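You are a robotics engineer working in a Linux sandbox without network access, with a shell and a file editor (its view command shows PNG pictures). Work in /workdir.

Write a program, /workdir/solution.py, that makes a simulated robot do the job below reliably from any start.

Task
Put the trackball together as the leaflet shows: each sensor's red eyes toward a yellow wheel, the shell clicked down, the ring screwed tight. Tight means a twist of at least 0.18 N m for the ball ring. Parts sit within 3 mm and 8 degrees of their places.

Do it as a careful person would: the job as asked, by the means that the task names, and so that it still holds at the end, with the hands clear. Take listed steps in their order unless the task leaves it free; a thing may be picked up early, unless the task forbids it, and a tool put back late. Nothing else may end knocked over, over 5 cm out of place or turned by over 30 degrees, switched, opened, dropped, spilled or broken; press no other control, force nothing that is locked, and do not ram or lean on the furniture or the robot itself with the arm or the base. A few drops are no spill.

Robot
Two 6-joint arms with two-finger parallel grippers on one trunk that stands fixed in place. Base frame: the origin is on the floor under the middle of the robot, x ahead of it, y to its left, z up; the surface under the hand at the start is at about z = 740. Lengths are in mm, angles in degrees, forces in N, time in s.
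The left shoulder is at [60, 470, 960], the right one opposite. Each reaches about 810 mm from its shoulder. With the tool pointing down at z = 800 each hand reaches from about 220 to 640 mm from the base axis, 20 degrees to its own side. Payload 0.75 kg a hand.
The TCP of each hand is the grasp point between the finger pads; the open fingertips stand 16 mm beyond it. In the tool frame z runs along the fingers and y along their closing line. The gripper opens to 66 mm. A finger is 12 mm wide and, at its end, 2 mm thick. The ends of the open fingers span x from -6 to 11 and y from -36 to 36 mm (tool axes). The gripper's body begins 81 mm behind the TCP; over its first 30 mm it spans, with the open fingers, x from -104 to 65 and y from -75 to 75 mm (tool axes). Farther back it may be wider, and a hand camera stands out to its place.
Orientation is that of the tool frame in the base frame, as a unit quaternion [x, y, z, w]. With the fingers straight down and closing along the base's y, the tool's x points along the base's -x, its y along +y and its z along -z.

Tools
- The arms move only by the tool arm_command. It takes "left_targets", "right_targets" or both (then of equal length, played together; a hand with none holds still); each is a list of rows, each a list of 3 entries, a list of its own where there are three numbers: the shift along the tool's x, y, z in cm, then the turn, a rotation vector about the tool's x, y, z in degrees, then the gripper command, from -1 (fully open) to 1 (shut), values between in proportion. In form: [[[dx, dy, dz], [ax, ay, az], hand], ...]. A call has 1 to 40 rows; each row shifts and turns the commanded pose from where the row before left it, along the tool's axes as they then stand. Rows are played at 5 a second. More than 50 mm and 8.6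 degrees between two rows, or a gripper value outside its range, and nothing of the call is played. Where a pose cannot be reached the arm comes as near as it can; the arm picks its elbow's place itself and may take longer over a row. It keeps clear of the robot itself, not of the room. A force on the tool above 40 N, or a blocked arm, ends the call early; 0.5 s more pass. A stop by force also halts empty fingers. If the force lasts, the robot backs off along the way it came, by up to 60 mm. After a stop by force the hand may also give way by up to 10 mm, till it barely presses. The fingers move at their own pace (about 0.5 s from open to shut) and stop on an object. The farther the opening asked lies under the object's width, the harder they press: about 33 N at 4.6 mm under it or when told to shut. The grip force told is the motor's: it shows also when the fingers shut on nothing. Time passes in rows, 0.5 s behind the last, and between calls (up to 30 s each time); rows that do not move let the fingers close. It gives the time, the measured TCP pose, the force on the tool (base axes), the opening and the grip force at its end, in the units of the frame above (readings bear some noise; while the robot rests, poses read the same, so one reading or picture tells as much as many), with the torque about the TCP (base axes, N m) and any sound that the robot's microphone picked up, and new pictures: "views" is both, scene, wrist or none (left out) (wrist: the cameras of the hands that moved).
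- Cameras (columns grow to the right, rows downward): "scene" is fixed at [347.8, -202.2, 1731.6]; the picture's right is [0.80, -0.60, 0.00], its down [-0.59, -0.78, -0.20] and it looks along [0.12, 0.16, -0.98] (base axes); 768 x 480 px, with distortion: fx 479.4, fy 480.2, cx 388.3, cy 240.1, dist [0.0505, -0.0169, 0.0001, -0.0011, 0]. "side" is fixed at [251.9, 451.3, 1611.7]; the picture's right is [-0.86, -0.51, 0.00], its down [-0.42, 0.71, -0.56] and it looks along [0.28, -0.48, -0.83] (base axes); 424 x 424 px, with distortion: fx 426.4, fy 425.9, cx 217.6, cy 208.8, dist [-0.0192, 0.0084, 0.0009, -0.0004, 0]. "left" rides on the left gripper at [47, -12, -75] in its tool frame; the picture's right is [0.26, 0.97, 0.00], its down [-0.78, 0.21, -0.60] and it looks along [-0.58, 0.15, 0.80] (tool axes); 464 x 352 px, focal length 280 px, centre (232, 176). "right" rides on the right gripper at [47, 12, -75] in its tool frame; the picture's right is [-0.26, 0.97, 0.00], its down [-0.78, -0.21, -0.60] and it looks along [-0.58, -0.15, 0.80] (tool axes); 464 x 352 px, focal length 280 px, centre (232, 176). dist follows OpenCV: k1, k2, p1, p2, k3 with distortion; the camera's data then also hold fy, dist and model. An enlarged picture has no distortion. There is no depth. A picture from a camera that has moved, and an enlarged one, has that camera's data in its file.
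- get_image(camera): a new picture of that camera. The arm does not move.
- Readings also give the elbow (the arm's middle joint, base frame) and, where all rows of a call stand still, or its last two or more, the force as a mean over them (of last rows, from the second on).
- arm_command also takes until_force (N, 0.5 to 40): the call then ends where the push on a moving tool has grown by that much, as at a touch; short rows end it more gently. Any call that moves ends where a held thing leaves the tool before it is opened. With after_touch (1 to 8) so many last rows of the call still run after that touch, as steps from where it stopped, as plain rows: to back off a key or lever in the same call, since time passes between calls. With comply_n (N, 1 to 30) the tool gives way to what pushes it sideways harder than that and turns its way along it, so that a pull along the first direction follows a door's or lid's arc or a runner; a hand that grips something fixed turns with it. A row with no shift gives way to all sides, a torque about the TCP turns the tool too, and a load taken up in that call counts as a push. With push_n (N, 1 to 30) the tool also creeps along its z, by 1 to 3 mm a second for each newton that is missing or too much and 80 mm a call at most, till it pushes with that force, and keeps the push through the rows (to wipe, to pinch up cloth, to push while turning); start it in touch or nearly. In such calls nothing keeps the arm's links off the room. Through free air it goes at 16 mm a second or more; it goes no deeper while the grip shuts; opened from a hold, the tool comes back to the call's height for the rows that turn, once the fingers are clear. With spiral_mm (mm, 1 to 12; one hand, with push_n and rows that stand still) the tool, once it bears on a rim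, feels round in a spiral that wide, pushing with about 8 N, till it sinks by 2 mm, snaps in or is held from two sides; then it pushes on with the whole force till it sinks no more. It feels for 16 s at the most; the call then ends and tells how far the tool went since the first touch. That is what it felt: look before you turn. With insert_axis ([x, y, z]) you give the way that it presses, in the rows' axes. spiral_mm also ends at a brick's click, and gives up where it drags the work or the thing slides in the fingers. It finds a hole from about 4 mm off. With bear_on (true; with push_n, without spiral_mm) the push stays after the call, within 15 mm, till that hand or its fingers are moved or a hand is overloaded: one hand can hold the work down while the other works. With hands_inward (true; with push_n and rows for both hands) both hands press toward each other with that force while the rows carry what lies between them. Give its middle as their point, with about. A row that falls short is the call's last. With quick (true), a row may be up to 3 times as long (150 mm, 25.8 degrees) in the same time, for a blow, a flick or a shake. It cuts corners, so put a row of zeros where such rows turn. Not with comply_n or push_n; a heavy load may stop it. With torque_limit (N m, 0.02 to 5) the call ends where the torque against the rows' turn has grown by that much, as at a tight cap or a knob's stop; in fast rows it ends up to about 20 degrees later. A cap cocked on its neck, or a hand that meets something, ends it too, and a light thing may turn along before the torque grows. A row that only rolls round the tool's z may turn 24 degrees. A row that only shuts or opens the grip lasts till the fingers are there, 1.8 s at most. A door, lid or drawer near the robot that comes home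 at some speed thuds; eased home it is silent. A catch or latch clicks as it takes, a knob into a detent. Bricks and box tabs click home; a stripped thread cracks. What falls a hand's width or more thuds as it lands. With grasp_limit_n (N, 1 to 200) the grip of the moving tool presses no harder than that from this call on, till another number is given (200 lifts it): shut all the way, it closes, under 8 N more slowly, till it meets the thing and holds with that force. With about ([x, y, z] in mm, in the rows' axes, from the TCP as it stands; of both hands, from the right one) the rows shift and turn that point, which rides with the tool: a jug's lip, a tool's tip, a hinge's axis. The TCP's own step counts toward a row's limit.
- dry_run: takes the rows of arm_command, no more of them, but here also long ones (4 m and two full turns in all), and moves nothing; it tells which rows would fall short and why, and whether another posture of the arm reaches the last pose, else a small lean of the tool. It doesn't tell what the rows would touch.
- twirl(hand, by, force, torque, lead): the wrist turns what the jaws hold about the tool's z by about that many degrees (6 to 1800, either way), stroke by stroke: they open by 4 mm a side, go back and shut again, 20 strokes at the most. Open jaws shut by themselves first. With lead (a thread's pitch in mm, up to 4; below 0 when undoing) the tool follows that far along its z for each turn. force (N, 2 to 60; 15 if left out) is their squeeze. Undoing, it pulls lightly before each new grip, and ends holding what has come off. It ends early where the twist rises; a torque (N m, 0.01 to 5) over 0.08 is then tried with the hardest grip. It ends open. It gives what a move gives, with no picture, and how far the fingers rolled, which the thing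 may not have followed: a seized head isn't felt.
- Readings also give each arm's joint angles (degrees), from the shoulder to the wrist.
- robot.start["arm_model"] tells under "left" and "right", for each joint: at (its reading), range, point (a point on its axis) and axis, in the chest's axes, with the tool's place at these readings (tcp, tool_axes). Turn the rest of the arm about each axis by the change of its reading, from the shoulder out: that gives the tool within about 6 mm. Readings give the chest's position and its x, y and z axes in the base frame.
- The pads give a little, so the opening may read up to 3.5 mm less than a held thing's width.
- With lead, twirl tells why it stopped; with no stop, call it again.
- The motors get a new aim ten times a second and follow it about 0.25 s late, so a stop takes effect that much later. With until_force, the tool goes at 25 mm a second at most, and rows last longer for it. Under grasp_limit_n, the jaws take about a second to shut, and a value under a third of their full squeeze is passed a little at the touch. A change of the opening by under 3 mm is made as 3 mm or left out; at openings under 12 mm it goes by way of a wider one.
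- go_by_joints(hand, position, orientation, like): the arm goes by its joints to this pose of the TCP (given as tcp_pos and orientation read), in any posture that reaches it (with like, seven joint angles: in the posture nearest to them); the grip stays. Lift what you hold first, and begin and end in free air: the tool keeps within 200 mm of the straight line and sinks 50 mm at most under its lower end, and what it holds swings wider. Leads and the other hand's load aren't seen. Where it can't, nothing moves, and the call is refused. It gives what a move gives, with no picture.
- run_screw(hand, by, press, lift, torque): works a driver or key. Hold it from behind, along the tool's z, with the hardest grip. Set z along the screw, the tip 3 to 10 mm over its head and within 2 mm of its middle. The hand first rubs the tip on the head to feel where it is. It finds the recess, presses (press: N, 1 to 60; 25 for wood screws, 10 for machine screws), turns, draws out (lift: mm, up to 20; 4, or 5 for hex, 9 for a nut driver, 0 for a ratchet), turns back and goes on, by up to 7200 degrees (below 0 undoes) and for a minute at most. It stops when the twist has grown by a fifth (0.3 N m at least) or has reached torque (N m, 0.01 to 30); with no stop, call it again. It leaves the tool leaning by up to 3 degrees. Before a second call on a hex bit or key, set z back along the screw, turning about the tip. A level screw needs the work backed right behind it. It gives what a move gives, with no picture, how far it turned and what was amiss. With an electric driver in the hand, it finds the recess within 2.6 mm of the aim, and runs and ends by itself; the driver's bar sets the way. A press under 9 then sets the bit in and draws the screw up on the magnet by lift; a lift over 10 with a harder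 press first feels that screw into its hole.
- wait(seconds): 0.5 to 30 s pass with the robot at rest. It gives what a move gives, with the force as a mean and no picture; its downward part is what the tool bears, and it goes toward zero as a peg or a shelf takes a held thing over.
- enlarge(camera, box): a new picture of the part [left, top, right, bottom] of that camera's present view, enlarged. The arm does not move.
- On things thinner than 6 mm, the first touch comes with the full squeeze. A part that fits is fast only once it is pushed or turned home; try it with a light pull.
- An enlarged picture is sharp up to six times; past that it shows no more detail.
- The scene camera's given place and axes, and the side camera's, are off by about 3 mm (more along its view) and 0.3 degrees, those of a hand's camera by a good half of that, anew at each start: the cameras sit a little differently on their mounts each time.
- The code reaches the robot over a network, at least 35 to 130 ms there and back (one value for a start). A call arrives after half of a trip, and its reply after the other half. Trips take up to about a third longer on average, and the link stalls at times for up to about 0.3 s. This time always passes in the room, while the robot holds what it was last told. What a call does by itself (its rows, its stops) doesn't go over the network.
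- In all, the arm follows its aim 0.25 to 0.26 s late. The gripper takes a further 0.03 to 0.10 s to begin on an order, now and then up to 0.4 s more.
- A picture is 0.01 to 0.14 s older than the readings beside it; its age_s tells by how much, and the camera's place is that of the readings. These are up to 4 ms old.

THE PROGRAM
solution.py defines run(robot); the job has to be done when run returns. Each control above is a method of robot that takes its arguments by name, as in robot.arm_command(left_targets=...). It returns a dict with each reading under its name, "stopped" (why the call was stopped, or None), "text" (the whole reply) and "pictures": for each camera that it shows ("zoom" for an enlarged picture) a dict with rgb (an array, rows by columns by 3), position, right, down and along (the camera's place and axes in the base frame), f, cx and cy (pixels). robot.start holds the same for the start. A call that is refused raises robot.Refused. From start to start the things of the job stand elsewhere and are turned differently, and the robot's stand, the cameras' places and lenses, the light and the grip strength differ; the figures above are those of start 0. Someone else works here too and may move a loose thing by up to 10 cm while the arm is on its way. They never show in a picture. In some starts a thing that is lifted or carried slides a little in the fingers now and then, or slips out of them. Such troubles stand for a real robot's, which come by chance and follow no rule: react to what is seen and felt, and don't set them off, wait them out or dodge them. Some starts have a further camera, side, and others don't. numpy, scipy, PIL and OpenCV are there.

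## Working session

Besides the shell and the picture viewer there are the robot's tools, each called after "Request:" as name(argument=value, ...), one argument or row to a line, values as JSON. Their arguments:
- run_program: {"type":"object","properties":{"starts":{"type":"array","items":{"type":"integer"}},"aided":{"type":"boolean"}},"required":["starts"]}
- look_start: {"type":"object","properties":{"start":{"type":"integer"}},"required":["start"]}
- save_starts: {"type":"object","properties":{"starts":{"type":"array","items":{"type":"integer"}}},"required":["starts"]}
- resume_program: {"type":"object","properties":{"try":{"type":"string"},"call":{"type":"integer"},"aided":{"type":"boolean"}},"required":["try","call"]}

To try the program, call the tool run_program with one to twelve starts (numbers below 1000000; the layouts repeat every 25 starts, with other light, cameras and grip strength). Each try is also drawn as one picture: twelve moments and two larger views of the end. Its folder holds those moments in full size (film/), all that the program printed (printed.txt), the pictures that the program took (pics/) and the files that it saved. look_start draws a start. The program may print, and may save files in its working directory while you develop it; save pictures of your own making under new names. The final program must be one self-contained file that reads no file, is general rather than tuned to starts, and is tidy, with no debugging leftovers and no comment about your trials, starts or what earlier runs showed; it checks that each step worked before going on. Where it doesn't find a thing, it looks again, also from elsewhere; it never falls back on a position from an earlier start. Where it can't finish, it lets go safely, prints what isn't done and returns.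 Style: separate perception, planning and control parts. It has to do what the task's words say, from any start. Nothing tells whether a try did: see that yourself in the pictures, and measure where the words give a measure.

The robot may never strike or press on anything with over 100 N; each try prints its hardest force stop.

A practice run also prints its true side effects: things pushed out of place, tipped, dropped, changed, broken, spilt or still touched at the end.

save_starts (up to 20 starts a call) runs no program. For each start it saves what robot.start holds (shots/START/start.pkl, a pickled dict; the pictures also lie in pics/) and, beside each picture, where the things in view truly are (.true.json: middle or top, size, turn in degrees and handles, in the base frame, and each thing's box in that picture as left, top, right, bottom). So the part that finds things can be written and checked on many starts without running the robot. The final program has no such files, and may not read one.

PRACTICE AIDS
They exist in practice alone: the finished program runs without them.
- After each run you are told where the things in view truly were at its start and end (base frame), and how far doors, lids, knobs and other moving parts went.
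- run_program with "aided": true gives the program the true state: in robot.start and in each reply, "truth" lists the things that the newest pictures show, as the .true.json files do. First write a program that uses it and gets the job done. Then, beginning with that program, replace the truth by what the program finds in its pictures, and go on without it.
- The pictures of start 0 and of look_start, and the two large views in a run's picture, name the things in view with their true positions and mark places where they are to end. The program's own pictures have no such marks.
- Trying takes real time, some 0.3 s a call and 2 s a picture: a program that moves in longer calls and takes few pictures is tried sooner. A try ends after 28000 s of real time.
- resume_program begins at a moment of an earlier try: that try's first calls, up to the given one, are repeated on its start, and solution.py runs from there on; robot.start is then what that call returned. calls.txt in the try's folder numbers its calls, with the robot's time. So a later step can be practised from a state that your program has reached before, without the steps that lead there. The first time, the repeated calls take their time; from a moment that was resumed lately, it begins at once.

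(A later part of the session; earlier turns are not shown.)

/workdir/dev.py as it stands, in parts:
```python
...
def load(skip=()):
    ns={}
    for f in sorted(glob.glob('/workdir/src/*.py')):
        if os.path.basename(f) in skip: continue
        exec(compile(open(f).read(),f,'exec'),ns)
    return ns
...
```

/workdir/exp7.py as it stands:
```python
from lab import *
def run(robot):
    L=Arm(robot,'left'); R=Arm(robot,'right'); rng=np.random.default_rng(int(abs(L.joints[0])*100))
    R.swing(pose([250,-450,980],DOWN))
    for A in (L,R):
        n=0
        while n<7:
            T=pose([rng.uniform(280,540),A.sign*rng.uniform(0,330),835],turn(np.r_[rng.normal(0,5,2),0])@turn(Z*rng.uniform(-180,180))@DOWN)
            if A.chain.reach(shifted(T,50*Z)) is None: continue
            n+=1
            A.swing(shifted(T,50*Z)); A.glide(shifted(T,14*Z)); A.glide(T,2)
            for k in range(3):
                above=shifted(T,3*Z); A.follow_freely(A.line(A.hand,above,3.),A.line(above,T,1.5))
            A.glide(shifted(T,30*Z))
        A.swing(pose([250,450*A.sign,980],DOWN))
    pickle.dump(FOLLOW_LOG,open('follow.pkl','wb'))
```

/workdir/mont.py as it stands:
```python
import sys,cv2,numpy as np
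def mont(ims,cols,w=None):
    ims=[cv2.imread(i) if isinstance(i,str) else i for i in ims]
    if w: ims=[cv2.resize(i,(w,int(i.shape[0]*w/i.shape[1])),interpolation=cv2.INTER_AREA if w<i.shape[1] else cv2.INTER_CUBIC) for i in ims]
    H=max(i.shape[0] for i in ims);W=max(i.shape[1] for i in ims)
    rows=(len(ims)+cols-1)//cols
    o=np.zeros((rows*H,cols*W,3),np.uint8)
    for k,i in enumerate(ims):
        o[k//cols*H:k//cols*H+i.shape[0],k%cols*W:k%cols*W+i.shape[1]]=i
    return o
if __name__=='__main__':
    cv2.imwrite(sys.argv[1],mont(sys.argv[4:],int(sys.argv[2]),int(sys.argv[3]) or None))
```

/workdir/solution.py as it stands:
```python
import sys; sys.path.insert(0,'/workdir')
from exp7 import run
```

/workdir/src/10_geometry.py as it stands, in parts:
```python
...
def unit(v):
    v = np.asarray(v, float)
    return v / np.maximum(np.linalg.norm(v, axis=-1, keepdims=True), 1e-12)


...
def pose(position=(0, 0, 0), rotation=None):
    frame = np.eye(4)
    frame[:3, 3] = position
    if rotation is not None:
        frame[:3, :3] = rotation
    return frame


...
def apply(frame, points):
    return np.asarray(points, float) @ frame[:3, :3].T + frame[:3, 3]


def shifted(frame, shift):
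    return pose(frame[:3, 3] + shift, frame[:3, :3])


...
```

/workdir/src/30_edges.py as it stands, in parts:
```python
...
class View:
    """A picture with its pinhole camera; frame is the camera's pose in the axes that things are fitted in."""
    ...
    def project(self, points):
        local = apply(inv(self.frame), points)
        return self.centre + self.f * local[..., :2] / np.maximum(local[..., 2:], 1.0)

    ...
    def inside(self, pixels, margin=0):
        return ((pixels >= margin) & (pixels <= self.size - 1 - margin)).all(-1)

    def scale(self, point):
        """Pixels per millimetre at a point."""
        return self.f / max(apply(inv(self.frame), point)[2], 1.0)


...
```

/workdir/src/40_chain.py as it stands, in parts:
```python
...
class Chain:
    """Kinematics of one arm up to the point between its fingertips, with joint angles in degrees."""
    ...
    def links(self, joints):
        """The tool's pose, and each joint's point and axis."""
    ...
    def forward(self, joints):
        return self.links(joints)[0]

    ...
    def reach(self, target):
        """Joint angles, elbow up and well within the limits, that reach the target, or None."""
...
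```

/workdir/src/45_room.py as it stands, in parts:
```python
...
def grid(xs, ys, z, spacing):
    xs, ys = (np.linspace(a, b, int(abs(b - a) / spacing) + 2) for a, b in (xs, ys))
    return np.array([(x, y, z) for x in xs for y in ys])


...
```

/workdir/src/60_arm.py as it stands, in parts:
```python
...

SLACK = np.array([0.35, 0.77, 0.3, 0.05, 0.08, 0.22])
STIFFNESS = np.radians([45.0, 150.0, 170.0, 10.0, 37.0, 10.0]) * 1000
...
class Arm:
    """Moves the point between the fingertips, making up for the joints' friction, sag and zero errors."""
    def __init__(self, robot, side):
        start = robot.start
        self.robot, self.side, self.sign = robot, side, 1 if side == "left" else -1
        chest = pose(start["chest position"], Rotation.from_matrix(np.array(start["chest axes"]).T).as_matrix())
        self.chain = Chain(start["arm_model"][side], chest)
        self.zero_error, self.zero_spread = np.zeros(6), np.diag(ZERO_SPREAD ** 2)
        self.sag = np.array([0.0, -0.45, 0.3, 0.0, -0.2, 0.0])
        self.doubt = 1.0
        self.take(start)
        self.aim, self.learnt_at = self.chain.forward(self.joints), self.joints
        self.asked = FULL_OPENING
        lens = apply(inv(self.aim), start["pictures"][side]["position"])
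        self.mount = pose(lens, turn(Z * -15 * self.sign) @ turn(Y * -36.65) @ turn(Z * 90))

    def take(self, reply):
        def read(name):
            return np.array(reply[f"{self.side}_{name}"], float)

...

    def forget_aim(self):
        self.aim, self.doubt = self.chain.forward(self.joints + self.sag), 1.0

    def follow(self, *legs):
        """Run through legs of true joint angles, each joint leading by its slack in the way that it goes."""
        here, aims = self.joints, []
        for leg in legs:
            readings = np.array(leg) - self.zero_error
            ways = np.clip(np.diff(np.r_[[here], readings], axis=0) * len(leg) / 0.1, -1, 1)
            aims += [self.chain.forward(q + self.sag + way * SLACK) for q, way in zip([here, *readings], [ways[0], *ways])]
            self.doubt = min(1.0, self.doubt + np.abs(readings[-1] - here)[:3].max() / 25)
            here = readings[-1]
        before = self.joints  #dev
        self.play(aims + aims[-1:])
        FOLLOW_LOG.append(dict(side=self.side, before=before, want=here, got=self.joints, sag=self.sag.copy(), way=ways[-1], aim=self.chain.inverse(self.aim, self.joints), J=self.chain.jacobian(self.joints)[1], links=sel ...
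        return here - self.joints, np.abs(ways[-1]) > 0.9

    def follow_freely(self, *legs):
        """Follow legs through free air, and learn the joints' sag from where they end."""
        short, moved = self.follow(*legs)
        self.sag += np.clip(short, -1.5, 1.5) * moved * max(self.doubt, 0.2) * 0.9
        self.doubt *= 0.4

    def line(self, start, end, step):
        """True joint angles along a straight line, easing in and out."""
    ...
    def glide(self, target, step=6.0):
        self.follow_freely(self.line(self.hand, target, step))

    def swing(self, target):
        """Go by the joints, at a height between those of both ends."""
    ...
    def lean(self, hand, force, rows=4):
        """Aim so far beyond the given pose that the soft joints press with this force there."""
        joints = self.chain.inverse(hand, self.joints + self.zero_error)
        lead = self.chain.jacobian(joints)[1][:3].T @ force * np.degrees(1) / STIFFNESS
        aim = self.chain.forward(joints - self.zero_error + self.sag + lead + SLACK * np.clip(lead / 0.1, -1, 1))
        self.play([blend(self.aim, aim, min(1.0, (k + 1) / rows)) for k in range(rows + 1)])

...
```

```bash
cd /workdir; cat > an5.py <<'E'
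from dev import *
for r in sys.argv[1:]:
    D=pickle.load(open(r+'/follow.pkl','rb'))
    for i,d in enumerate(D[1:22]):
        e=d['J'][:3]@(d['got']-d['want']); u=unit(d['links'][0][:2,3]-d['links'][1][1][:2])
        print(i%7,'way',d['way'][:5].round(1),'lag',(d['aim']-d['got'])[:5],'dq',(d['got']-d['want'])[:5],'e %.1f %.1f %.1f'%(e[:2]@u,np.cross(np.r_[u,0],e)[2],e[2]))
E
python3 an5.py runs/028_start3 | sed 's/  */ /g'
```

```text
0 way [-1. 1. 1. -1. -1.] lag [-0.2 0.07 0.74 -0.6 -0.2 ] dq [-0.13 0.26 -0.16 0.52 -0.05] e 0.6 -0.7 -1.6
1 way [ 0.8 1. 1. -1. -1. ] lag [ 0.35 0.23 0.69 -0.96 -0.45] dq [ 0.04 -0.18 0.12 0.44 0.14] e -1.1 -1.7 0.7
2 way [-0.2 1. 1. -1. -1. ] lag [ 0.03 0.29 0.37 -0.58 -0.18] dq [ 0.03 -0.13 0.34 -0.16 -0.12] e -1.3 0.3 -0.5
3 way [ 0. 1. 1. -0.3 -1. ] lag [ 0.04 0.28 0.33 -0.71 -0.32] dq [ 0.07 -0.09 0.29 0.07 0.05] e -1.8 -0.7 -0.7
4 way [ 0. 1. 1. -0.3 -1. ] lag [ 0.1 0.5 0.02 -0.76 0.19] dq [ 0.02 -0.26 0.5 0.13 -0.41] e -1.0 -0.7 -0.2
5 way [ 0. 1. 1. -0.3 -1. ] lag [ 0.06 0.41 -0.06 -0.63 0.06] dq [ 0.05 -0.14 0.51 0. -0.24] e -2.0 -0.4 -1.3
6 way [-0.3 -1. -1. 1. 1. ] lag [-0.01 -1.19 -0.51 -0.69 0.05] dq [ 0.05 -0.02 0.23 0.07 0.02] e -1.4 -0.6 -1.0
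0 way [ 1. 1. -1. 1. 1.] lag [ 0.34 0.27 -0.42 -0.37 0.11] dq [ 0.13 0.08 0.06 -0.23 -0.02] e -0.2 -0.3 -0.9
1 way [-0.7 1. 1. 1. -1. ] lag [-0.16 -0.16 0.88 -0.31 -0.3 ] dq [-0.11 0.41 -0.64 -0.06 0.19] e 1.4 1.2 -0.7
2 way [ 0.6 1. 1. 0.3 -1. ] lag [ 0.15 -0. 1.08 -0.51 -0.56] dq [ 0.05 -0.03 -0.39 0.15 0.24] e 1.0 -1.1 2.1
3 way [ 0. 1. 1. -0. -1.] lag [-0.06 -0.36 0.75 -0.38 -0.79] dq [ 0.06 0.43 -0.13 -0.02 0.57] e -2.5 -0.5 -3.1
4 way [ 0. 1. 1. -0. -1.] lag [-0.04 -0.12 0.81 -0.54 -0.34] dq [ 0.05 0.11 -0.15 0.13 0.03] e 0.4 -1.0 -0.3
5 way [ 0. 1. 1. -0. -1.] lag [-0. -0.12 0.39 -0.68 -0.09] dq [ 0.01 0.1 0.29 0.27 -0.24] e -0.8 -1.1 -2.4
6 way [-0.1 -1. -1. -1. 1. ] lag [-0.08 -1.64 0.18 -0.57 -0.26] dq [ 0.06 -0. -0.06 0.14 0.04] e 0.1 -1.1 0.3
0 way [ 1. -1. 1. -1. -1.] lag [ 0.53 -1.2 0.42 -0.7 -0.04] dq [-0.19 -0.41 0.27 0.24 -0.3 ] e 0.3 0.7 2.1
1 way [ 1. 1. 1. -1. -1.] lag [ 0.31 0.14 0.41 -0.5 -0.31] dq [ 0.17 -0.01 0.19 -0.17 0.09] e -1.3 -0.8 -0.6
2 way [-0.9 1. 1. 0.8 -1. ] lag [-0.25 -0.19 1.18 -0.38 -0.8 ] dq [-0.02 0.32 -0.65 -0.11 0.54] e 0.8 0.6 0.4
3 way [ 0. 1. 1. -0. -1.] lag [ 0.13 -0.03 0.72 -0.44 -0.54] dq [-0.05 0.09 -0.03 -0.12 0.14] e -0.5 0.9 -0.6
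4 way [ 0. 1. 1. -0. -1.] lag [ 0.08 0.05 0.7 -0.57 -0.31] dq [-0. 0.02 -0.06 0.02 -0.05] e 0.5 -0.1 0.1
5 way [ 0. 1. 1. -0. -1.] lag [ 0.1 0.12 0.61 -0.67 -0.24] dq [-0.03 -0.06 0.05 0.12 -0.13] e 0.3 -0.2 0.2
6 way [ 0.2 -1. -1. -0.5 1. ] lag [ 0.09 -1.29 -0.48 -0.51 0.02] dq [ 0.02 -0.16 0.5 -0. -0.18] e -1.6 -0.1 -1.0
```

```bash
cd /workdir; cat > an6.py <<'E'
from dev import *
for r in sys.argv[1:]:
  DD=pickle.load(open(r+'/follow.pkl','rb'))
  for side in ('left','right'):
    D=[d for d in DD[1:] if d['side']==side and d['aim'] is not None]
    out=[]
    for j in range(6):
        A=[];b=[]
        for d in D:
            if abs(d['way'][j])<.95 or (d['legs']==1 and abs(d['got'][j]-d['before'][j])<.3): continue
            if d['legs']==2 and j in(0,3,5): continue
            tool,pts,ax=d['links']
            com=apply(tool,(10,0,-110))
            tq=np.cross(com-pts[j],-Z)@ax[j]/1000
            A.append([1,d['way'][j],tq]); b.append((d['aim']-d['got'])[j])
        A=np.array(A);b=np.array(b)
        x=np.linalg.solve(A.T@A+np.diag([0,0,1e-4]),A.T@b); out.append('%.2f %.2f %.1f sd %.2f (%.2f)'%(*x,(b-A@x).std(),(b-A[:,:2]@np.linalg.lstsq(A[:,:2],b,rcond=None)[0]).std()))
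    print(r[-7:],side[0],' | '.join(out))
    E=np.array([np.r_[(lambda e,u:[e[:2]@u,np.cross(np.r_[u,0],e)[2],e[2]])(d['J'][:3]@(d['got']-d['want']),unit(d['links'][0][:2,3]-d['links'][1][1][:2]))] for d in D[:49]]).reshape(7,7,3)
    print('    rms by step',*[np.sqrt((E[:,k]**2).mean(0)).round(1) for k in range(7)])
E
python3 an6.py runs/028_start3 runs/028_start20
```

```text
_start3 l 0.17 0.22 0.0 sd 0.29 (0.29) | 0.95 0.66 -3.0 sd 0.15 (0.26) | -1.30 0.43 4.9 sd 0.26 (0.28) | -0.67 -0.01 -6.0 sd 0.16 (0.17) | 0.02 0.13 5.9 sd 0.24 (0.25) | 0.28 0.12 -6.0 sd 0.24 (0.24)
    rms by step [0.5 0.9 2.1] [1.2 0.9 1. ] [0.9 0.8 1.1] [1.3 0.7 1.4] [0.8 0.6 0.7] [0.9 0.5 1.2] [1.1 0.7 0.8]
_start3 r 0.06 0.19 0.0 sd 0.22 (0.22) | 1.04 0.60 -3.2 sd 0.16 (0.30) | -1.48 0.43 6.0 sd 0.25 (0.30) | -0.48 0.07 21.1 sd 0.30 (0.34) | -0.09 0.08 -6.3 sd 0.25 (0.26) | 0.19 0.14 -10.2 sd 0.32 (0.32)
    rms by step [1.1 3.8 4.4] [1.3 1.5 1.5] [0.7 0.7 1.2] [0.5 0.4 0.4] [1.  0.5 0.7] [0.5 0.4 0.8] [1.6 0.7 1.6]
start20 l 0.03 0.31 0.0 sd 0.12 (0.12) | 1.11 0.70 -3.0 sd 0.20 (0.31) | -1.00 0.32 3.9 sd 0.28 (0.29) | -0.27 0.08 9.0 sd 0.42 (0.42) | -0.11 0.02 4.2 sd 0.25 (0.25) | -0.01 0.35 4.1 sd 0.25 (0.25)
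    rms by step [0.8 1.5 2.6] [1.2 1.1 1.8] [0.6 0.6 1. ] [0.9 0.7 1.9] [0.9 0.6 1.4] [0.3 0.8 1.3] [1.1 0.4 0.7]
start20 r 0.10 0.24 0.0 sd 0.27 (0.27) | 0.97 0.66 -2.9 sd 0.18 (0.28) | -0.80 0.39 3.8 sd 0.25 (0.26) | -0.13 0.21 -0.2 sd 0.27 (0.27) | -0.08 0.13 3.5 sd 0.27 (0.28) | 0.14 0.36 -5.6 sd 0.33 (0.33)
    rms by step [0.9 2.8 3.6] [1.5 0.9 1.8] [1.  0.7 1.1] [0.7 0.7 0.5] [0.8 0.5 1.1] [0.8 0.4 1. ] [0.7 0.6 1.2]
```

```bash
cd /workdir; python3 - <<'E'
p='src/60_arm.py'; s=open(p).read()
s=s.replace('SLACK = np.array([0.35, 0.77, 0.3, 0.05, 0.08, 0.22])','SLACK = np.array([0.3, 0.68, 0.36, 0.07, 0.08, 0.22])\nAIM_SCATTER = np.array([0.15, 0.18, 0.27, 0.27, 0.27, 0.27])')
s=s.replace('''        self.sag = np.array([0.0, -0.45, 0.3, 0.0, -0.2, 0.0])
        self.doubt = 1.0
''','''        self.sag, self.sag_spread = np.array([0.0, 1.0, 0.25, 0.0, -0.15, 0.0]), np.full(6, 0.25 ** 2)
''')
a=s.index('    def forget_aim'); b=s.index('    def follow(')
s=s[:a]+'''    def forget_aim(self):
        self.aim, self.lost = self.chain.forward(self.joints), True

    def aim_for(self, readings, lead=0.0):
        """The aim that holds the joints at these readings, with a lead of so many degrees."""
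        tool, points, _ = self.chain.links(readings)
        lever = np.linalg.norm((apply(tool, -110 * Z) - points[1])[:2])
        return self.chain.forward(readings + self.sag + lead - 0.003 * lever * np.eye(6)[1])

    def jump(self, target):
        """Go by the robot's own joint move, which also makes the aim known again."""
        joints = self.chain.reach(target)
        self.aim = self.aim_for(joints - self.zero_error)
        tcp = self.aim @ inv(TIP)
        self.take(self.robot.go_by_joints(hand=self.side, position=tcp[:3, 3].tolist(), like=np.insert(joints, 2, 0.0).tolist(),
                                          orientation=Rotation.from_matrix(tcp[:3, :3]).as_quat().tolist()))
        self.lost = False

'''+s[b:]
s=s.replace("aims += [self.chain.forward(q + self.sag + way * SLACK) for q, way in zip([here, *readings], [ways[0], *ways])]","aims += [self.aim_for(q, way * SLACK) for q, way in zip([here, *readings], [ways[0], *ways])]")
s=s.replace("            self.doubt = min(1.0, self.doubt + np.abs(readings[-1] - here)[:3].max() / 25)\n","            self.sag_spread += 0.1 ** 2 * min(1.0, np.abs(readings[-1] - here).max() / 40) + 0.02 ** 2\n")
s=s.replace('''        self.sag += np.clip(short, -1.5, 1.5) * moved * max(self.doubt, 0.2) * 0.9
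        self.doubt *= 0.4
''','''        gain = moved * self.sag_spread / (self.sag_spread + AIM_SCATTER ** 2)
        self.sag += gain * np.clip(short, -1.0, 1.0)
        self.sag_spread *= 1 - gain
''')
s=s.replace("        aim = self.chain.forward(joints - self.zero_error + self.sag + lead + SLACK * np.clip(lead / 0.1, -1, 1))","        aim = self.aim_for(joints - self.zero_error, lead + SLACK * np.clip(lead / 0.1, -1, 1))")
s=s.replace("* len(leg) / 0.1, -1, 1)","* len(leg) / 0.06, -1, 1)")
open(p,'w').write(s)
p='exp7.py'; s=open(p).read()
s=s.replace("R.swing(pose([250,-450,980],DOWN))","R.jump(pose([250,-450,980],DOWN)); print(R.reply['text'][:200]); L.jump(pose([250,450,980],DOWN)); R.glide(shifted(R.hand,-Z*10))").replace("n<7","n<7").replace("A.line(above,T,1.5))","A.line(above,T,1.5) if k!=1 else A.line(above,T,.7))")
open(p,'w').write(s)
E
```

```text
(no output)
```

Request:
run_program(
  starts=[3],
)

```text
start 3: the program ran to its end; ended at 287 s after 106 calls; force stops 0; side effects: none; picture: runs/029_start3/film.png
truly, at the start (base frame, mm): trackball base middle [503.0, 30.0, 752.0], turned -94.0 degrees; encoder roller middle [587.0, 295.0, 756.0], turned -114.0 degrees; sensor board middle [552.0, 168.0, 762.0], turned -90.0 degrees; encoder roller middle [446.0, 139.0, 757.0], turned -174.0 degrees; sensor board middle [478.0, 167.0, 762.0], turned -90.0 degrees; idler roller middle [566.0, 122.0, 749.0], turned -67.0 degrees; tracker ball middle [570.0, -276.0, 773.0], turned -64.0 degrees; trackball shell middle [490.0, -140.0, 766.0], turned 42.0 degrees; ball ring middle [425.0, -292.0, 753.0], turned 111.0 degrees; shell holder middle [515.0, -205.0, 754.0], turned -95.0 degrees; roller holder middle [520.0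, 220.0, 754.0], turned -90.0 degrees
truly, at the end (base frame, mm): trackball base middle [503.0, 30.0, 752.0], turned -94.0 degrees; encoder roller middle [587.0, 295.0, 756.0], turned -114.0 degrees; sensor board middle [552.0, 168.0, 762.0], turned -90.0 degrees; encoder roller middle [446.0, 139.0, 757.0], turned -174.0 degrees; sensor board middle [478.0, 167.0, 762.0], turned -90.0 degrees; idler roller middle [566.0, 122.0, 749.0], turned -67.0 degrees; tracker ball middle [570.0, -276.0, 773.0], turned -64.0 degrees; trackball shell middle [490.0, -140.0, 766.0], turned 42.0 degrees; ball ring middle [425.0, -292.0, 753.0], turned 111.0 degrees; roller holder middle [520.0, 220.0, 754.0], turned -90.0 degrees; shell holder middle [515.0, -205.0, 754.0], turned -95.0 degrees
time_s: 1.8
left_tcp_pos: [272.4, 97.1, 1053.0]
left_orientation: [0.002, 1.0, 0.01, -0.005]
left_ft_force: [0.7, -0.4, 0.4]
left_wrist_torque: [0.07, 0.0, 0.02]
left_gripper_width: 66.1
left_grip_for
```

```bash
cd /workdir; python3 an6.py runs/029_start3; python3 an5.py runs/029_start3 | sed 's/  */ /g' | head -14
```

```text
_start3 l 0.05 0.35 0.0 sd 0.09 (0.09) | 0.40 0.72 -3.4 sd 0.16 (0.29) | -1.08 0.39 2.1 sd 0.21 (0.21) | 0.01 0.05 -9.9 sd 0.13 (0.15) | -0.07 0.07 -6.1 sd 0.19 (0.20) | 0.09 0.24 10.2 sd 0.20 (0.21)
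    rms by step [2.1 0.8 3.9] [0.9 0.4 1.4] [1.2 0.5 1. ] [1.  0.4 1.2] [0.8 0.5 1.2] [0.8 0.5 1.2] [0.6 0.5 1.6]
_start3 r -0.00 0.28 0.0 sd 0.11 (0.11) | 0.24 0.59 -2.9 sd 0.14 (0.27) | -0.72 0.45 0.8 sd 0.23 (0.23) | 0.05 0.08 -3.2 sd 0.11 (0.11) | -0.05 0.08 -1.1 sd 0.24 (0.24) | -0.02 0.22 -1.1 sd 0.16 (0.16)
    rms by step [1.1 0.6 1.5] [0.6 0.8 0.9] [0.5 0.5 0.6] [0.9 0.4 1.8] [1.  0.3 0.9] [0.5 0.5 0.4] [1.2 0.6 1.5]
0 way [ 1. 1. -1. -1. 1.] lag [ 0.47 -0.49 -0.91 -0.34 0.13] dq [-0.19 0.74 0.77 0.31 -0.16] e -4.9 0.7 -10.2
1 way [ 1. 1. 1. -1. -1.] lag [ 0.34 -0.53 0.12 -0.1 -0.43] dq [ 0.1 0.28 0.06 -0.11 0.34] e -2.2 -0.2 -2.6
2 way [-0.9 1. 1. -0.7 -1. ] lag [-0.3 -0.41 -0.11 -0.02 -0.39] dq [ 0.11 0.03 0.31 -0.11 0.12] e -2.3 -0.4 -1.7
3 way [ 0. 1. 1. -0.5 -1. ] lag [ 0. -0.43 -0.38 -0.02 -0.19] dq [ 0.06 0.07 0.43 -0.13 -0.03] e -2.6 0.0 -2.6
4 way [ 0. 1. 1. -0.4 -1. ] lag [ 0.02 -0.4 -0.32 -0.18 -0.06] dq [ 0.07 0.03 0.29 -0.01 -0.15] e -1.3 -0.5 -1.6
5 way [ 0. 1. 1. -0.5 -1. ] lag [-0.02 -0.45 -0.17 -0.06 -0.45] dq [ 0.07 0.01 0.17 -0.05 0.13] e -1.6 -0.3 -0.9
6 way [-0.7 -1. -1. 1. 1. ] lag [-0.17 -1.99 -0.92 0.21 -0.09] dq [ 0.01 0.17 0.22 -0.23 -0.13] e -0.9 0.7 -2.4
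0 way [ 1. 1. -1. 1. 1.] lag [ 0.35 -0.39 -1.18 -0.07 0.17] dq [ 0.01 -0.28 0.39 0.09 -0.31] e -0.1 -0.5 0.5
1 way [-0.1 1. 1. -0.9 -1. ] lag [ 0.01 -0.29 -0.69 -0.22 0.34] dq [ 0.01 -0.24 0.46 0.04 -0.49] e 0.2 -0.3 -0.2
2 way [-0.1 1. 1. -0.4 -1. ] lag [ 0.03 -0.33 -0.47 -0.15 0.23] dq [-0.01 -0.13 0.15 0.04 -0.29] e 0.7 -0.1 0.3
3 way [ 0. 1. 1. -0. -1.] lag [ 0.04 -0.67 -0.03 -0.03 -0.25] dq [ 0.03 0.18 -0.2 -0.07 0.15] e 0.0 -0.0 -0.6
4 way [ 0. 1. 1. -0. -1.] lag [ 0.07 -0.75 -0.2 -0.14 0.06] dq [-0.01 0.26 -0.08 0.03 -0.13] e 0.3 -0.0 -2.1
5 way [ 0. 1. 1. -0. -1.] lag [ 0.02 -0.65 -0.6 0.03 0.2 ] dq [ 0.05 0.13 0.3 -0.14 -0.21] e -0.9 0.1 -2.6
6 way [-0.5 -1. -1. 1. 1. ] lag [-0.1 -2.34 -0.81 0.13 0.02] dq [ 0.01 0.46 -0.3 -0.15 0.22] e -0.3 0.5 -2.7
```

```bash
cd /workdir
python3 - <<'E'
p='src/60_arm.py'; s=open(p).read()
s=s.replace('SLACK = np.array([0.3, 0.68, 0.36, 0.07, 0.08, 0.22])\nAIM_SCATTER = np.array([0.15, 0.18, 0.27, 0.27, 0.27, 0.27])','SLACK = np.array([0.31, 0.66, 0.42, 0.07, 0.08, 0.23])\nAIM_SCATTER = np.array([0.11, 0.16, 0.23, 0.13, 0.22, 0.19])')
s=s.replace('np.array([0.0, 1.0, 0.25, 0.0, -0.15, 0.0]), np.full(6, 0.25 ** 2)','np.array([0.0, 0.32, -0.55, 0.0, -0.08, 0.0]), np.square([0.03, 0.15, 0.15, 0.04, 0.05, 0.05])').replace('0.003 * lever','0.00315 * lever')
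s=s.replace("self.sag_spread += 0.1 ** 2 * min(1.0, np.abs(readings[-1] - here).max() / 40) + 0.02 ** 2","self.sag_spread += (AIM_SCATTER / 3) ** 2 * min(1.0, 0.1 + np.abs(readings[-1] - here).max() / 40)")
open(p,'w').write(s)
E
cat > src/34_survey.py <<'E'
# ----------------------------------------------------------------------------- perception: the table from above

TABLE_XS, TABLE_YS = (176, 720), (-520, 540)


def table_views(robot, camera="scene", detail=1.4):
    """Enlarged pictures that cover the table with about so many pixels to the millimetre."""
    whole = View(robot.start["pictures"][camera])
    pixels = whole.project(grid(TABLE_XS, TABLE_YS, TABLE, 20.0))
    pixels = pixels[whole.inside(pixels)]
    size = whole.size * min(1.0, whole.scale((450, 0, TABLE)) / detail)
    views = []
    for top in covering(pixels[:, 1], size[1], whole.size[1]):
        band = pixels[(pixels[:, 1] >= top) & (pixels[:, 1] <= top + size[1])]
        for left in covering(band[:, 0], size[0], whole.size[0]):
            box = np.r_[left, top, left + size[0], top + size[1]].round().astype(int).tolist()
            views.append(View(robot.enlarge(camera=camera, box=box)["pictures"]["zoom"]))
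    return views


def covering(values, length, limit):
    """Where the fewest overlapping stretches of that length begin that cover the values."""
    low, high = values.min(), max(values.max() - length, values.min())
    return np.clip(np.linspace(low, high, int(np.ceil((high - low) / (0.95 * length))) + 1), 0, limit - length)
E
cat > exp8.py <<'E'
from lab import *
def run(robot):
    L=Arm(robot,'left'); R=Arm(robot,'right')
    for A in (L,R): A.jump(pose([120,230*A.sign,950],DOWN))
    r=robot.get_image(camera='scene')
    V=table_views(robot); print(len(V))
    pickle.dump(dict(whole=r['pictures']['scene'],tiles=[v.picture for v in V],truth=r['truth']),open('survey.pkl','wb'))
E
sed -i 's/exp7/exp8/' solution.py; python3 - <<'E'
import sys; sys.path.insert(0,'/workdir')
from dev import *
d=pickle.load(open('shots/3/start.pkl','rb'))
for s,g in(('left',1),('right',-1)):
    c=Chain(d['arm_model'][s],pose(d['chest position'])); print(c.reach(pose([120,230*g,950],DOWN)))
E
```

```text
[ 75.44 -18.03 126.68   0.05  71.36  75.38]
[ 75.43 -18.05 126.7    0.04  71.36  75.37]
```

Request:
run_program(
  starts=[0],
  aided=true,
)

```text
start 0: the program ran to its end; ended at 4 s after 11 calls; force stops 0; side effects: none; picture: runs/030_start0/film.png
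truly, at the start (base frame, mm): trackball base middle [450.0, 11.0, 752.0], turned 162.0 degrees; encoder roller middle [482.0, 124.0, 748.0], turned 6.0 degrees; sensor board middle [552.0, 168.0, 762.0], turned -90.0 degrees; encoder roller middle [488.0, 211.0, 758.0], turned -23.0 degrees; sensor board middle [478.0, 168.0, 762.0], turned -90.0 degrees; idler roller middle [505.0, 353.0, 746.0], turned -20.0 degrees; tracker ball middle [557.0, -292.0, 773.0], turned -93.0 degrees; trackball shell middle [521.0, -172.0, 766.0], turned -93.0 degrees; ball ring middle [491.0, -312.0, 755.0], turned 76.0 degrees; shell holder middle [525.0, -218.0, 754.0], turned -93.0 degrees; roller holder middle [520.0, 220.0, 754.0], turned -90.0 degrees
truly, at the end (base frame, mm): trackball base middle [450.0, 11.0, 752.0], turned 162.0 degrees; encoder roller middle [482.0, 124.0, 748.0], turned 6.0 degrees; sensor board middle [552.0, 168.0, 762.0], turned -90.0 degrees; encoder roller middle [488.0, 211.0, 758.0], turned -23.0 degrees; sensor board middle [478.0, 168.0, 762.0], turned -90.0 degrees; idler roller middle [505.0, 353.0, 746.0], turned -20.0 degrees; tracker ball middle [557.0, -292.0, 773.0], turned -93.0 degrees; trackball shell middle [521.0, -172.0, 766.0], turned -93.0 degrees; ball ring middle [491.0, -312.0, 755.0], turned 76.0 degrees
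8
```

Request:
run_program(
  starts=[1,2,3,4,5,6,7,8,9,10,11,12],
  aided=true,
)

```text
start 1: the program ran to its end; ended at 5 s after 12 calls; force stops 0; side effects: none; picture: runs/031_start1/film.png
truly, at the start (base frame, mm): trackball base middle [494.0, 50.0, 752.0], turned -100.0 degrees; encoder roller middle [515.0, 258.0, 763.0], turned -90.0 degrees; sensor board middle [502.0, 168.0, 762.0], turned -90.0 degrees; encoder roller middle [373.0, 187.0, 748.0], turned 88.0 degrees; sensor board middle [428.0, 168.0, 762.0], turned -90.0 degrees; idler roller middle [375.0, 277.0, 746.0], turned 96.0 degrees; tracker ball middle [534.0, -254.0, 769.0], turned -131.0 degrees; trackball shell middle [403.0, -99.0, 765.0], turned -80.0 degrees; ball ring middle [384.0, -208.0, 755.0], turned 18.0 degrees; shell holder middle [458.0, -160.0, 754.0], turned -80.0 degrees; roller holder middle [470.0, 220.0, 754.0], turned -90.0 degrees
truly, at the end (base frame, mm): trackball base middle [494.0, 50.0, 752.0], turned -100.0 degrees; encoder roller middle [515.0, 258.0, 763.0], turned -90.0 degrees; sensor board middle [502.0, 168.0, 762.0], turned -90.0 degrees; encoder roller middle [373.0, 187.0, 748.0], turned 88.0 degrees; sensor board middle [428.0, 168.0, 762.0], turned -90.0 degrees; idler roller middle [375.0, 277.0, 746.0], turned 96.0 degrees; tracker ball middle [534.0, -254.0, 769.0], turned -131.0 degrees; trackball shell middle [403.0, -99.0, 765.0], turned -80.0 degrees; ball ring middle [384.0, -208.0, 755.0], turned 18.0 degrees; shell holder middle [458.0, -160.0, 754.0], turned -80.0 degrees; roller holder middle [470.0, 220.0, 754.0], turned -90.0 degrees
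9

start 2: the program ran to its end; ended at 4 s after 9 calls; force stops 0; side effects: none; picture: runs/031_start2/film.png
truly, at the start (base frame, mm): trackball base middle [468.0, 28.0, 752.0], turned -87.0 degrees; encoder roller middle [540.0, 254.0, 763.0], turned -93.0 degrees; sensor board middle [522.0, 164.0, 762.0], turned -93.0 degrees; encoder roller middle [495.0, 336.0, 748.0], turned -159.0 degrees; sensor board middle [448.0, 168.0, 762.0], turned -93.0 degrees; idler roller middle [475.0, 248.0, 756.0], turned 146.0 degrees; tracker ball middle [556.0, -272.0, 773.0], turned -90.0 degrees; trackball shell middle [485.0, -136.0, 766.0], turned -26.0 degrees; ball ring middle [485.0, -305.0, 755.0], turned -141.0 degrees; roller holder middle [493.0, 218.0, 754.0], turned -93.0 degrees; shell holder middle [520.0, -200.0, 754.0], turned -90.0 degrees
truly, at the end (base frame, mm): trackball base middle [468.0, 28.0, 752.0], turned -87.0 degrees; encoder roller middle [540.0, 254.0, 763.0], turned -93.0 degrees; sensor board middle [522.0, 164.0, 762.0], turned -93.0 degrees; encoder roller middle [495.0, 336.0, 748.0], turned -159.0 degrees; sensor board middle [448.0, 168.0, 762.0], turned -93.0 degrees; idler roller middle [475.0, 248.0, 756.0], turned 146.0 degrees; tracker ball middle [556.0, -272.0, 773.0], turned -90.0 degrees; trackball shell middle [485.0, -136.0, 766.0], turned -26.0 degrees; ball ring middle [485.0, -305.0, 755.0], turned -141.0 degrees; roller holder middle [493.0, 218.0, 754.0], turned -93.0 degrees
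6

start 3: the program ran to its end; ended at 4 s after 9 calls; force stops 0; side effects: none; picture: runs/031_start3/film.png
truly, at the start (base frame, mm): trackball base middle [503.0, 30.0, 752.0], turned -94.0 degrees; encoder roller middle [587.0, 295.0, 756.0], turned -114.0 degrees; sensor board middle [552.0, 168.0, 762.0], turned -90.0 degrees; encoder roller middle [446.0, 139.0, 757.0], turned -174.0 degrees; sensor board middle [478.0, 167.0, 762.0], turned -90.0 degrees; idler roller middle [566.0, 122.0, 749.0], turned -67.0 degrees; tracker ball middle [570.0, -276.0, 773.0], turned -64.0 degrees; trackball shell middle [490.0, -140.0, 766.0], turned 42.0 degrees; ball ring middle [425.0, -292.0, 753.0], turned 111.0 degrees; shell holder middle [515.0, -205.0, 754.0], turned -95.0 degrees; roller holder middle [520.0, 220.0, 754.0], turned -90.0 degrees
truly, at the end (base frame, mm): trackball base middle [503.0, 30.0, 752.0], turned -94.0 degrees; encoder roller middle [587.0, 295.0, 756.0], turned -114.0 degrees; sensor board middle [552.0, 168.0, 762.0], turned -90.0 degrees; encoder roller middle [446.0, 139.0, 757.0], turned -174.0 degrees; sensor board middle [478.0, 167.0, 762.0], turned -90.0 degrees; idler roller middle [566.0, 122.0, 749.0], turned -67.0 degrees; tracker ball middle [570.0, -276.0, 773.0], turned -64.0 degrees; trackball shell middle [490.0, -140.0, 766.0], turned 42.0 degrees; ball ring middle [425.0, -292.0, 753.0], turned 111.0 degrees
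6

start 4: the program ran to its end; ended at 5 s after 9 calls; force stops 0; side effects: none; picture: runs/031_start4/film.png
truly, at the start (base frame, mm): trackball base middle [496.0, -30.0, 752.0], turned -99.0 degrees; encoder roller middle [550.0, 197.0, 758.0], turned 80.0 degrees; sensor board middle [552.0, 118.0, 762.0], turned -90.0 degrees; encoder roller middle [425.0, 209.0, 752.0], turned 134.0 degrees; sensor board middle [478.0, 118.0, 762.0], turned -90.0 degrees; idler roller middle [466.0, 170.0, 756.0], turned -27.0 degrees; tracker ball middle [478.0, -303.0, 769.0], turned 11.0 degrees; trackball shell middle [512.0, -209.0, 766.0], turned -83.0 degrees; ball ring middle [497.0, -370.0, 754.0], turned -161.0 degrees; shell holder middle [524.0, -253.0, 754.0], turned -83.0 degrees; roller holder middle [520.0, 170.0, 754.0], turned -90.0 degrees
truly, at the end (base frame, mm): trackball base middle [496.0, -30.0, 752.0], turned -99.0 degrees; encoder roller middle [550.0, 197.0, 758.0], turned 80.0 degrees; sensor board middle [552.0, 118.0, 762.0], turned -90.0 degrees; encoder roller middle [425.0, 209.0, 752.0], turned 134.0 degrees; sensor board middle [478.0, 118.0, 762.0], turned -90.0 degrees; idler roller middle [466.0, 170.0, 756.0], turned -27.0 degrees; tracker ball middle [478.0, -303.0, 769.0], turned 11.0 degrees; trackball shell middle [512.0, -209.0, 766.0], turned -83.0 degrees; ball ring middle [497.0, -370.0, 754.0], turned -161.0 degrees
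6

start 5: the program ran to its end; ended at 4 s after 9 calls; force stops 0; side effects: none; picture: runs/031_start5/film.png
truly, at the start (base frame, mm): trackball base middle [486.0, 16.0, 752.0], turned 9.0 degrees; encoder roller middle [434.0, 276.0, 752.0], turned -159.0 degrees; sensor board middle [574.0, 159.0, 762.0], turned -84.0 degrees; encoder roller middle [383.0, 174.0, 748.0], turned -38.0 degrees; sensor board middle [500.0, 151.0, 762.0], turned -84.0 degrees; idler roller middle [525.0, 234.0, 756.0], turned 18.0 degrees; tracker ball middle [574.0, -210.0, 769.0], turned 10.0 degrees; trackball shell middle [435.0, -166.0, 766.0], turned 91.0 degrees; ball ring middle [459.0, -274.0, 755.0], turned -155.0 degrees; shell holder middle [531.0, -197.0, 754.0], turned -83.0 degrees; roller holder middle [537.0, 208.0, 754.0], turned -84.0 degrees
truly, at the end (base frame, mm): trackball base middle [486.0, 16.0, 752.0], turned 9.0 degrees; encoder roller middle [434.0, 276.0, 752.0], turned -159.0 degrees; sensor board middle [574.0, 159.0, 762.0], turned -84.0 degrees; encoder roller middle [383.0, 174.0, 748.0], turned -38.0 degrees; sensor board middle [500.0, 151.0, 762.0], turned -84.0 degrees; idler roller middle [525.0, 234.0, 756.0], turned 18.0 degrees; tracker ball middle [574.0, -210.0, 769.0], turned 10.0 degrees; trackball shell middle [435.0, -166.0, 766.0], turned 91.0 degrees; ball ring middle [459.0, -274.0, 755.0], turned -155.0 degrees
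6

start 6: the program ran to its end; ended at 5 s after 9 calls; force stops 0; side effects: none; picture: runs/031_start6/film.png
truly, at the start (base frame, mm): trackball base middle [459.0, 29.0, 752.0], turned 111.0 degrees; encoder roller middle [572.0, 207.0, 758.0], turned 75.0 degrees; sensor board middle [552.0, 168.0, 762.0], turned -90.0 degrees; encoder roller middle [518.0, 258.0, 763.0], turned -90.0 degrees; sensor board middle [478.0, 168.0, 762.0], turned -90.0 degrees; idler roller middle [422.0, 199.0, 749.0], turned 152.0 degrees; tracker ball middle [536.0, -311.0, 773.0], turned -99.0 degrees; trackball shell middle [463.0, -180.0, 766.0], turned 48.0 degrees; ball ring middle [455.0, -319.0, 755.0], turned 32.0 degrees; shell holder middle [511.0, -234.0, 754.0], turned -99.0 degrees; roller holder middle [520.0, 220.0, 754.0], turned -90.0 degrees; trackball leaflet middle [743.0, -31.0, 873.0], turned -92.0 degrees
truly, at the end (base frame, mm): trackball base middle [459.0, 29.0, 752.0], turned 111.0 degrees; encoder roller middle [572.0, 207.0, 758.0], turned 75.0 degrees; sensor board middle [552.0, 168.0, 762.0], turned -90.0 degrees; encoder roller middle [518.0, 258.0, 763.0], turned -90.0 degrees; sensor board middle [478.0, 168.0, 762.0], turned -90.0 degrees; idler roller middle [422.0, 199.0, 749.0], turned 152.0 degrees; tracker ball middle [536.0, -311.0, 773.0], turned -99.0 degrees; trackball shell middle [463.0, -180.0, 766.0], turned 48.0 degrees; ball ring middle [455.0, -319.0, 755.0], turned 32.0 degrees
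6

start 7: the program ran to its end; ended at 5 s after 10 calls; force stops 0; side effects: none; picture: runs/031_start7/film.png
truly, at the start (base frame, mm): trackball base middle [551.0, -22.0, 752.0], turned -98.0 degrees; encoder roller middle [582.0, 232.0, 758.0], turned 88.0 degrees; sensor board middle [552.0, 118.0, 762.0], turned -90.0 degrees; encoder roller middle [518.0, 208.0, 763.0], turned -90.0 degrees; sensor board middle [478.0, 118.0, 762.0], turned -90.0 degrees; idler roller middle [440.0, 75.0, 751.0], turned 65.0 degrees; tracker ball middle [567.0, -313.0, 773.0], turned -77.0 degrees; trackball shell middle [478.0, -202.0, 766.0], turned 152.0 degrees; ball ring middle [445.0, -354.0, 753.0], turned -5.0 degrees; shell holder middle [516.0, -251.0, 754.0], turned -77.0 degrees; roller holder middle [520.0, 170.0, 754.0], turned -90.0 degrees
truly, at the end (base frame, mm): trackball base middle [551.0, -22.0, 752.0], turned -98.0 degrees; encoder roller middle [582.0, 232.0, 758.0], turned 88.0 degrees; sensor board middle [552.0, 118.0, 762.0], turned -90.0 degrees; encoder roller middle [518.0, 208.0, 763.0], turned -90.0 degrees; sensor board middle [478.0, 118.0, 762.0], turned -90.0 degrees; idler roller middle [440.0, 75.0, 751.0], turned 65.0 degrees; tracker ball middle [567.0, -313.0, 773.0], turned -77.0 degrees; trackball shell middle [478.0, -202.0, 766.0], turned 152.0 degrees; ball ring middle [445.0, -354.0, 753.0], turned -5.0 degrees
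7

start 8: the program ran to its end; ended at 5 s after 12 calls; force stops 0; side effects: none; picture: runs/031_start8/film.png
truly, at the start (base frame, mm): trackball base middle [495.0, -27.0, 752.0], turned 87.0 degrees; encoder roller middle [535.0, 211.0, 763.0], turned -81.0 degrees; sensor board middle [536.0, 120.0, 762.0], turned -81.0 degrees; encoder roller middle [489.0, 204.0, 763.0], turned -81.0 degrees; sensor board middle [463.0, 109.0, 762.0], turned -81.0 degrees; idler roller middle [516.0, 71.0, 749.0], turned -118.0 degrees; tracker ball middle [582.0, -317.0, 773.0], turned -124.0 degrees; trackball shell middle [444.0, -191.0, 765.0], turned 47.0 degrees; ball ring middle [435.0, -367.0, 751.0], turned -40.0 degrees; shell holder middle [520.0, -250.0, 754.0], turned -90.0 degrees; roller holder middle [497.0, 167.0, 754.0], turned -81.0 degrees
truly, at the end (base frame, mm): trackball base middle [495.0, -27.0, 752.0], turned 87.0 degrees; encoder roller middle [535.0, 211.0, 763.0], turned -81.0 degrees; sensor board middle [536.0, 120.0, 762.0], turned -81.0 degrees; encoder roller middle [489.0, 204.0, 763.0], turned -81.0 degrees; sensor board middle [463.0, 109.0, 762.0], turned -81.0 degrees; idler roller middle [516.0, 71.0, 749.0], turned -118.0 degrees; tracker ball middle [582.0, -317.0, 773.0], turned -124.0 degrees; trackball shell middle [444.0, -191.0, 765.0], turned 47.0 degrees; ball ring middle [435.0, -367.0, 751.0], turned -40.0 degrees; roller holder middle [497.0, 167.0, 754.0], turned -81.0 degrees
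9

start 9: the program ran to its end; ended at 5 s after 12 calls; force stops 0; side effects: none; picture: runs/031_start9/film.png
truly, at the start (base frame, mm): trackball base middle [554.0, 23.0, 752.0], turned -102.0 degrees; encoder roller middle [515.0, 314.0, 752.0], turned 142.0 degrees; sensor board middle [552.0, 170.0, 762.0], turned -86.0 degrees; encoder roller middle [479.0, 240.0, 758.0], turned 117.0 degrees; sensor board middle [478.0, 165.0, 762.0], turned -86.0 degrees; idler roller middle [479.0, 80.0, 746.0], turned -174.0 degrees; tracker ball middle [559.0, -301.0, 769.0], turned 87.0 degrees; trackball shell middle [543.0, -152.0, 766.0], turned -96.0 degrees; ball ring middle [495.0, -261.0, 755.0], turned 84.0 degrees; shell holder middle [545.0, -198.0, 754.0], turned -96.0 degrees; roller holder middle [517.0, 221.0, 754.0], turned -86.0 degrees
truly, at the end (base frame, mm): trackball base middle [554.0, 23.0, 752.0], turned -102.0 degrees; encoder roller middle [515.0, 314.0, 752.0], turned 142.0 degrees; sensor board middle [552.0, 170.0, 762.0], turned -86.0 degrees; encoder roller middle [479.0, 240.0, 758.0], turned 117.0 degrees; sensor board middle [478.0, 165.0, 762.0], turned -86.0 degrees; idler roller middle [479.0, 80.0, 746.0], turned -174.0 degrees; tracker ball middle [559.0, -301.0, 769.0], turned 87.0 degrees; trackball shell middle [543.0, -152.0, 766.0], turned -96.0 degrees; ball ring middle [495.0, -261.0, 755.0], turned 84.0 degrees
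9

start 10: the program ran to its end; ended at 4 s after 10 calls; force stops 0; side effects: none; picture: runs/031_start10/film.png
truly, at the start (base frame, mm): trackball base middle [578.0, 31.0, 752.0], turned -35.0 degrees; encoder roller middle [564.0, 258.0, 758.0], turned 23.0 degrees; sensor board middle [552.0, 167.0, 762.0], turned -90.0 degrees; encoder roller middle [535.0, 338.0, 748.0], turned -164.0 degrees; sensor board middle [478.0, 167.0, 762.0], turned -90.0 degrees; idler roller middle [492.0, 207.0, 756.0], turned -161.0 degrees; tracker ball middle [568.0, -304.0, 772.0], turned 141.0 degrees; trackball shell middle [514.0, -171.0, 766.0], turned -96.0 degrees; ball ring middle [446.0, -317.0, 755.0], turned -155.0 degrees; shell holder middle [516.0, -217.0, 754.0], turned -96.0 degrees; roller holder middle [520.0, 220.0, 754.0], turned -90.0 degrees
truly, at the end (base frame, mm): trackball base middle [578.0, 31.0, 752.0], turned -35.0 degrees; encoder roller middle [564.0, 258.0, 758.0], turned 23.0 degrees; sensor board middle [552.0, 167.0, 762.0], turned -90.0 degrees; encoder roller middle [535.0, 338.0, 748.0], turned -164.0 degrees; sensor board middle [478.0, 167.0, 762.0], turned -90.0 degrees; idler roller middle [492.0, 207.0, 756.0], turned -161.0 degrees; tracker ball middle [568.0, -304.0, 772.0], turned 141.0 degrees; trackball shell middle [514.0, -171.0, 766.0], turned -96.0 degrees; ball ring middle [446.0, -317.0, 755.0], turned -155.0 degrees
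7

start 11: the program ran to its end; ended at 4 s after 9 calls; force stops 0; side effects: none; picture: runs/031_start11/film.png
truly, at the start (base frame, mm): trackball base middle [508.0, 26.0, 752.0], turned -106.0 degrees; encoder roller middle [548.0, 133.0, 748.0], turned 179.0 degrees; sensor board middle [502.0, 171.0, 762.0], turned -87.0 degrees; encoder roller middle [368.0, 129.0, 748.0], turned -58.0 degrees; sensor board middle [428.0, 167.0, 762.0], turned -87.0 degrees; idler roller middle [494.0, 107.0, 746.0], turned 59.0 degrees; tracker ball middle [507.0, -214.0, 769.0], turned -37.0 degrees; trackball shell middle [455.0, -131.0, 766.0], turned 4.0 degrees; ball ring middle [378.0, -276.0, 753.0], turned -33.0 degrees; shell holder middle [470.0, -200.0, 754.0], turned -90.0 degrees; roller holder middle [467.0, 221.0, 754.0], turned -87.0 degrees; trackball leaflet middle [742.0, 112.0, 873.0], turned -82.0 degrees
truly, at the end (base frame, mm): trackball base middle [508.0, 26.0, 752.0], turned -106.0 degrees; encoder roller middle [548.0, 133.0, 748.0], turned 179.0 degrees; sensor board middle [502.0, 171.0, 762.0], turned -87.0 degrees; encoder roller middle [368.0, 129.0, 748.0], turned -58.0 degrees; sensor board middle [428.0, 167.0, 762.0], turned -87.0 degrees; idler roller middle [494.0, 107.0, 746.0], turned 59.0 degrees; tracker ball middle [507.0, -214.0, 769.0], turned -37.0 degrees; trackball shell middle [455.0, -131.0, 766.0], turned 4.0 degrees; ball ring middle [378.0, -276.0, 753.0], turned -33.0 degrees; roller holder middle [467.0, 221.0, 754.0], turned -87.0 degrees; shell holder middle [470.0, -200.0, 754.0], turned -90.0 degrees
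6

start 12: the program ran to its end; ended at 5 s after 12 calls; force stops 0; side effects: none; picture: runs/031_start12/film.png
truly, at the start (base frame, mm): trackball base middle [549.0, 41.0, 752.0], turned 14.0 degrees; encoder roller middle [541.0, 384.0, 748.0], turned -62.0 degrees; sensor board middle [552.0, 168.0, 762.0], turned -90.0 degrees; encoder roller middle [404.0, 250.0, 748.0], turned -51.0 degrees; sensor board middle [478.0, 168.0, 762.0], turned -90.0 degrees; idler roller middle [421.0, 189.0, 749.0], turned 163.0 degrees; tracker ball middle [572.0, -304.0, 769.0], turned 119.0 degrees; trackball shell middle [499.0, -140.0, 766.0], turned 175.0 degrees; ball ring middle [430.0, -313.0, 751.0], turned -108.0 degrees; roller holder middle [520.0, 220.0, 754.0], turned -90.0 degrees; shell holder middle [520.0, -200.0, 754.0], turned -90.0 degrees
truly, at the end (base frame, mm): trackball base middle [549.0, 41.0, 752.0], turned 14.0 degrees; encoder roller middle [541.0, 384.0, 748.0], turned -62.0 degrees; sensor board middle [552.0, 168.0, 762.0], turned -90.0 degrees; encoder roller middle [404.0, 250.0, 748.0], turned -51.0 degrees; sensor board middle [478.0, 168.0, 762.0], turned -90.0 degrees; idler roller middle [421.0, 189.0, 749.0], turned 163.0 degrees; tracker ball middle [572.0, -304.0, 769.0], turned 119.0 degrees; trackball shell middle [499.0, -140.0, 766.0], turned 175.0 degrees; ball ring middle [430.0, -313.0, 751.0], turned -108.0 degrees
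9
```

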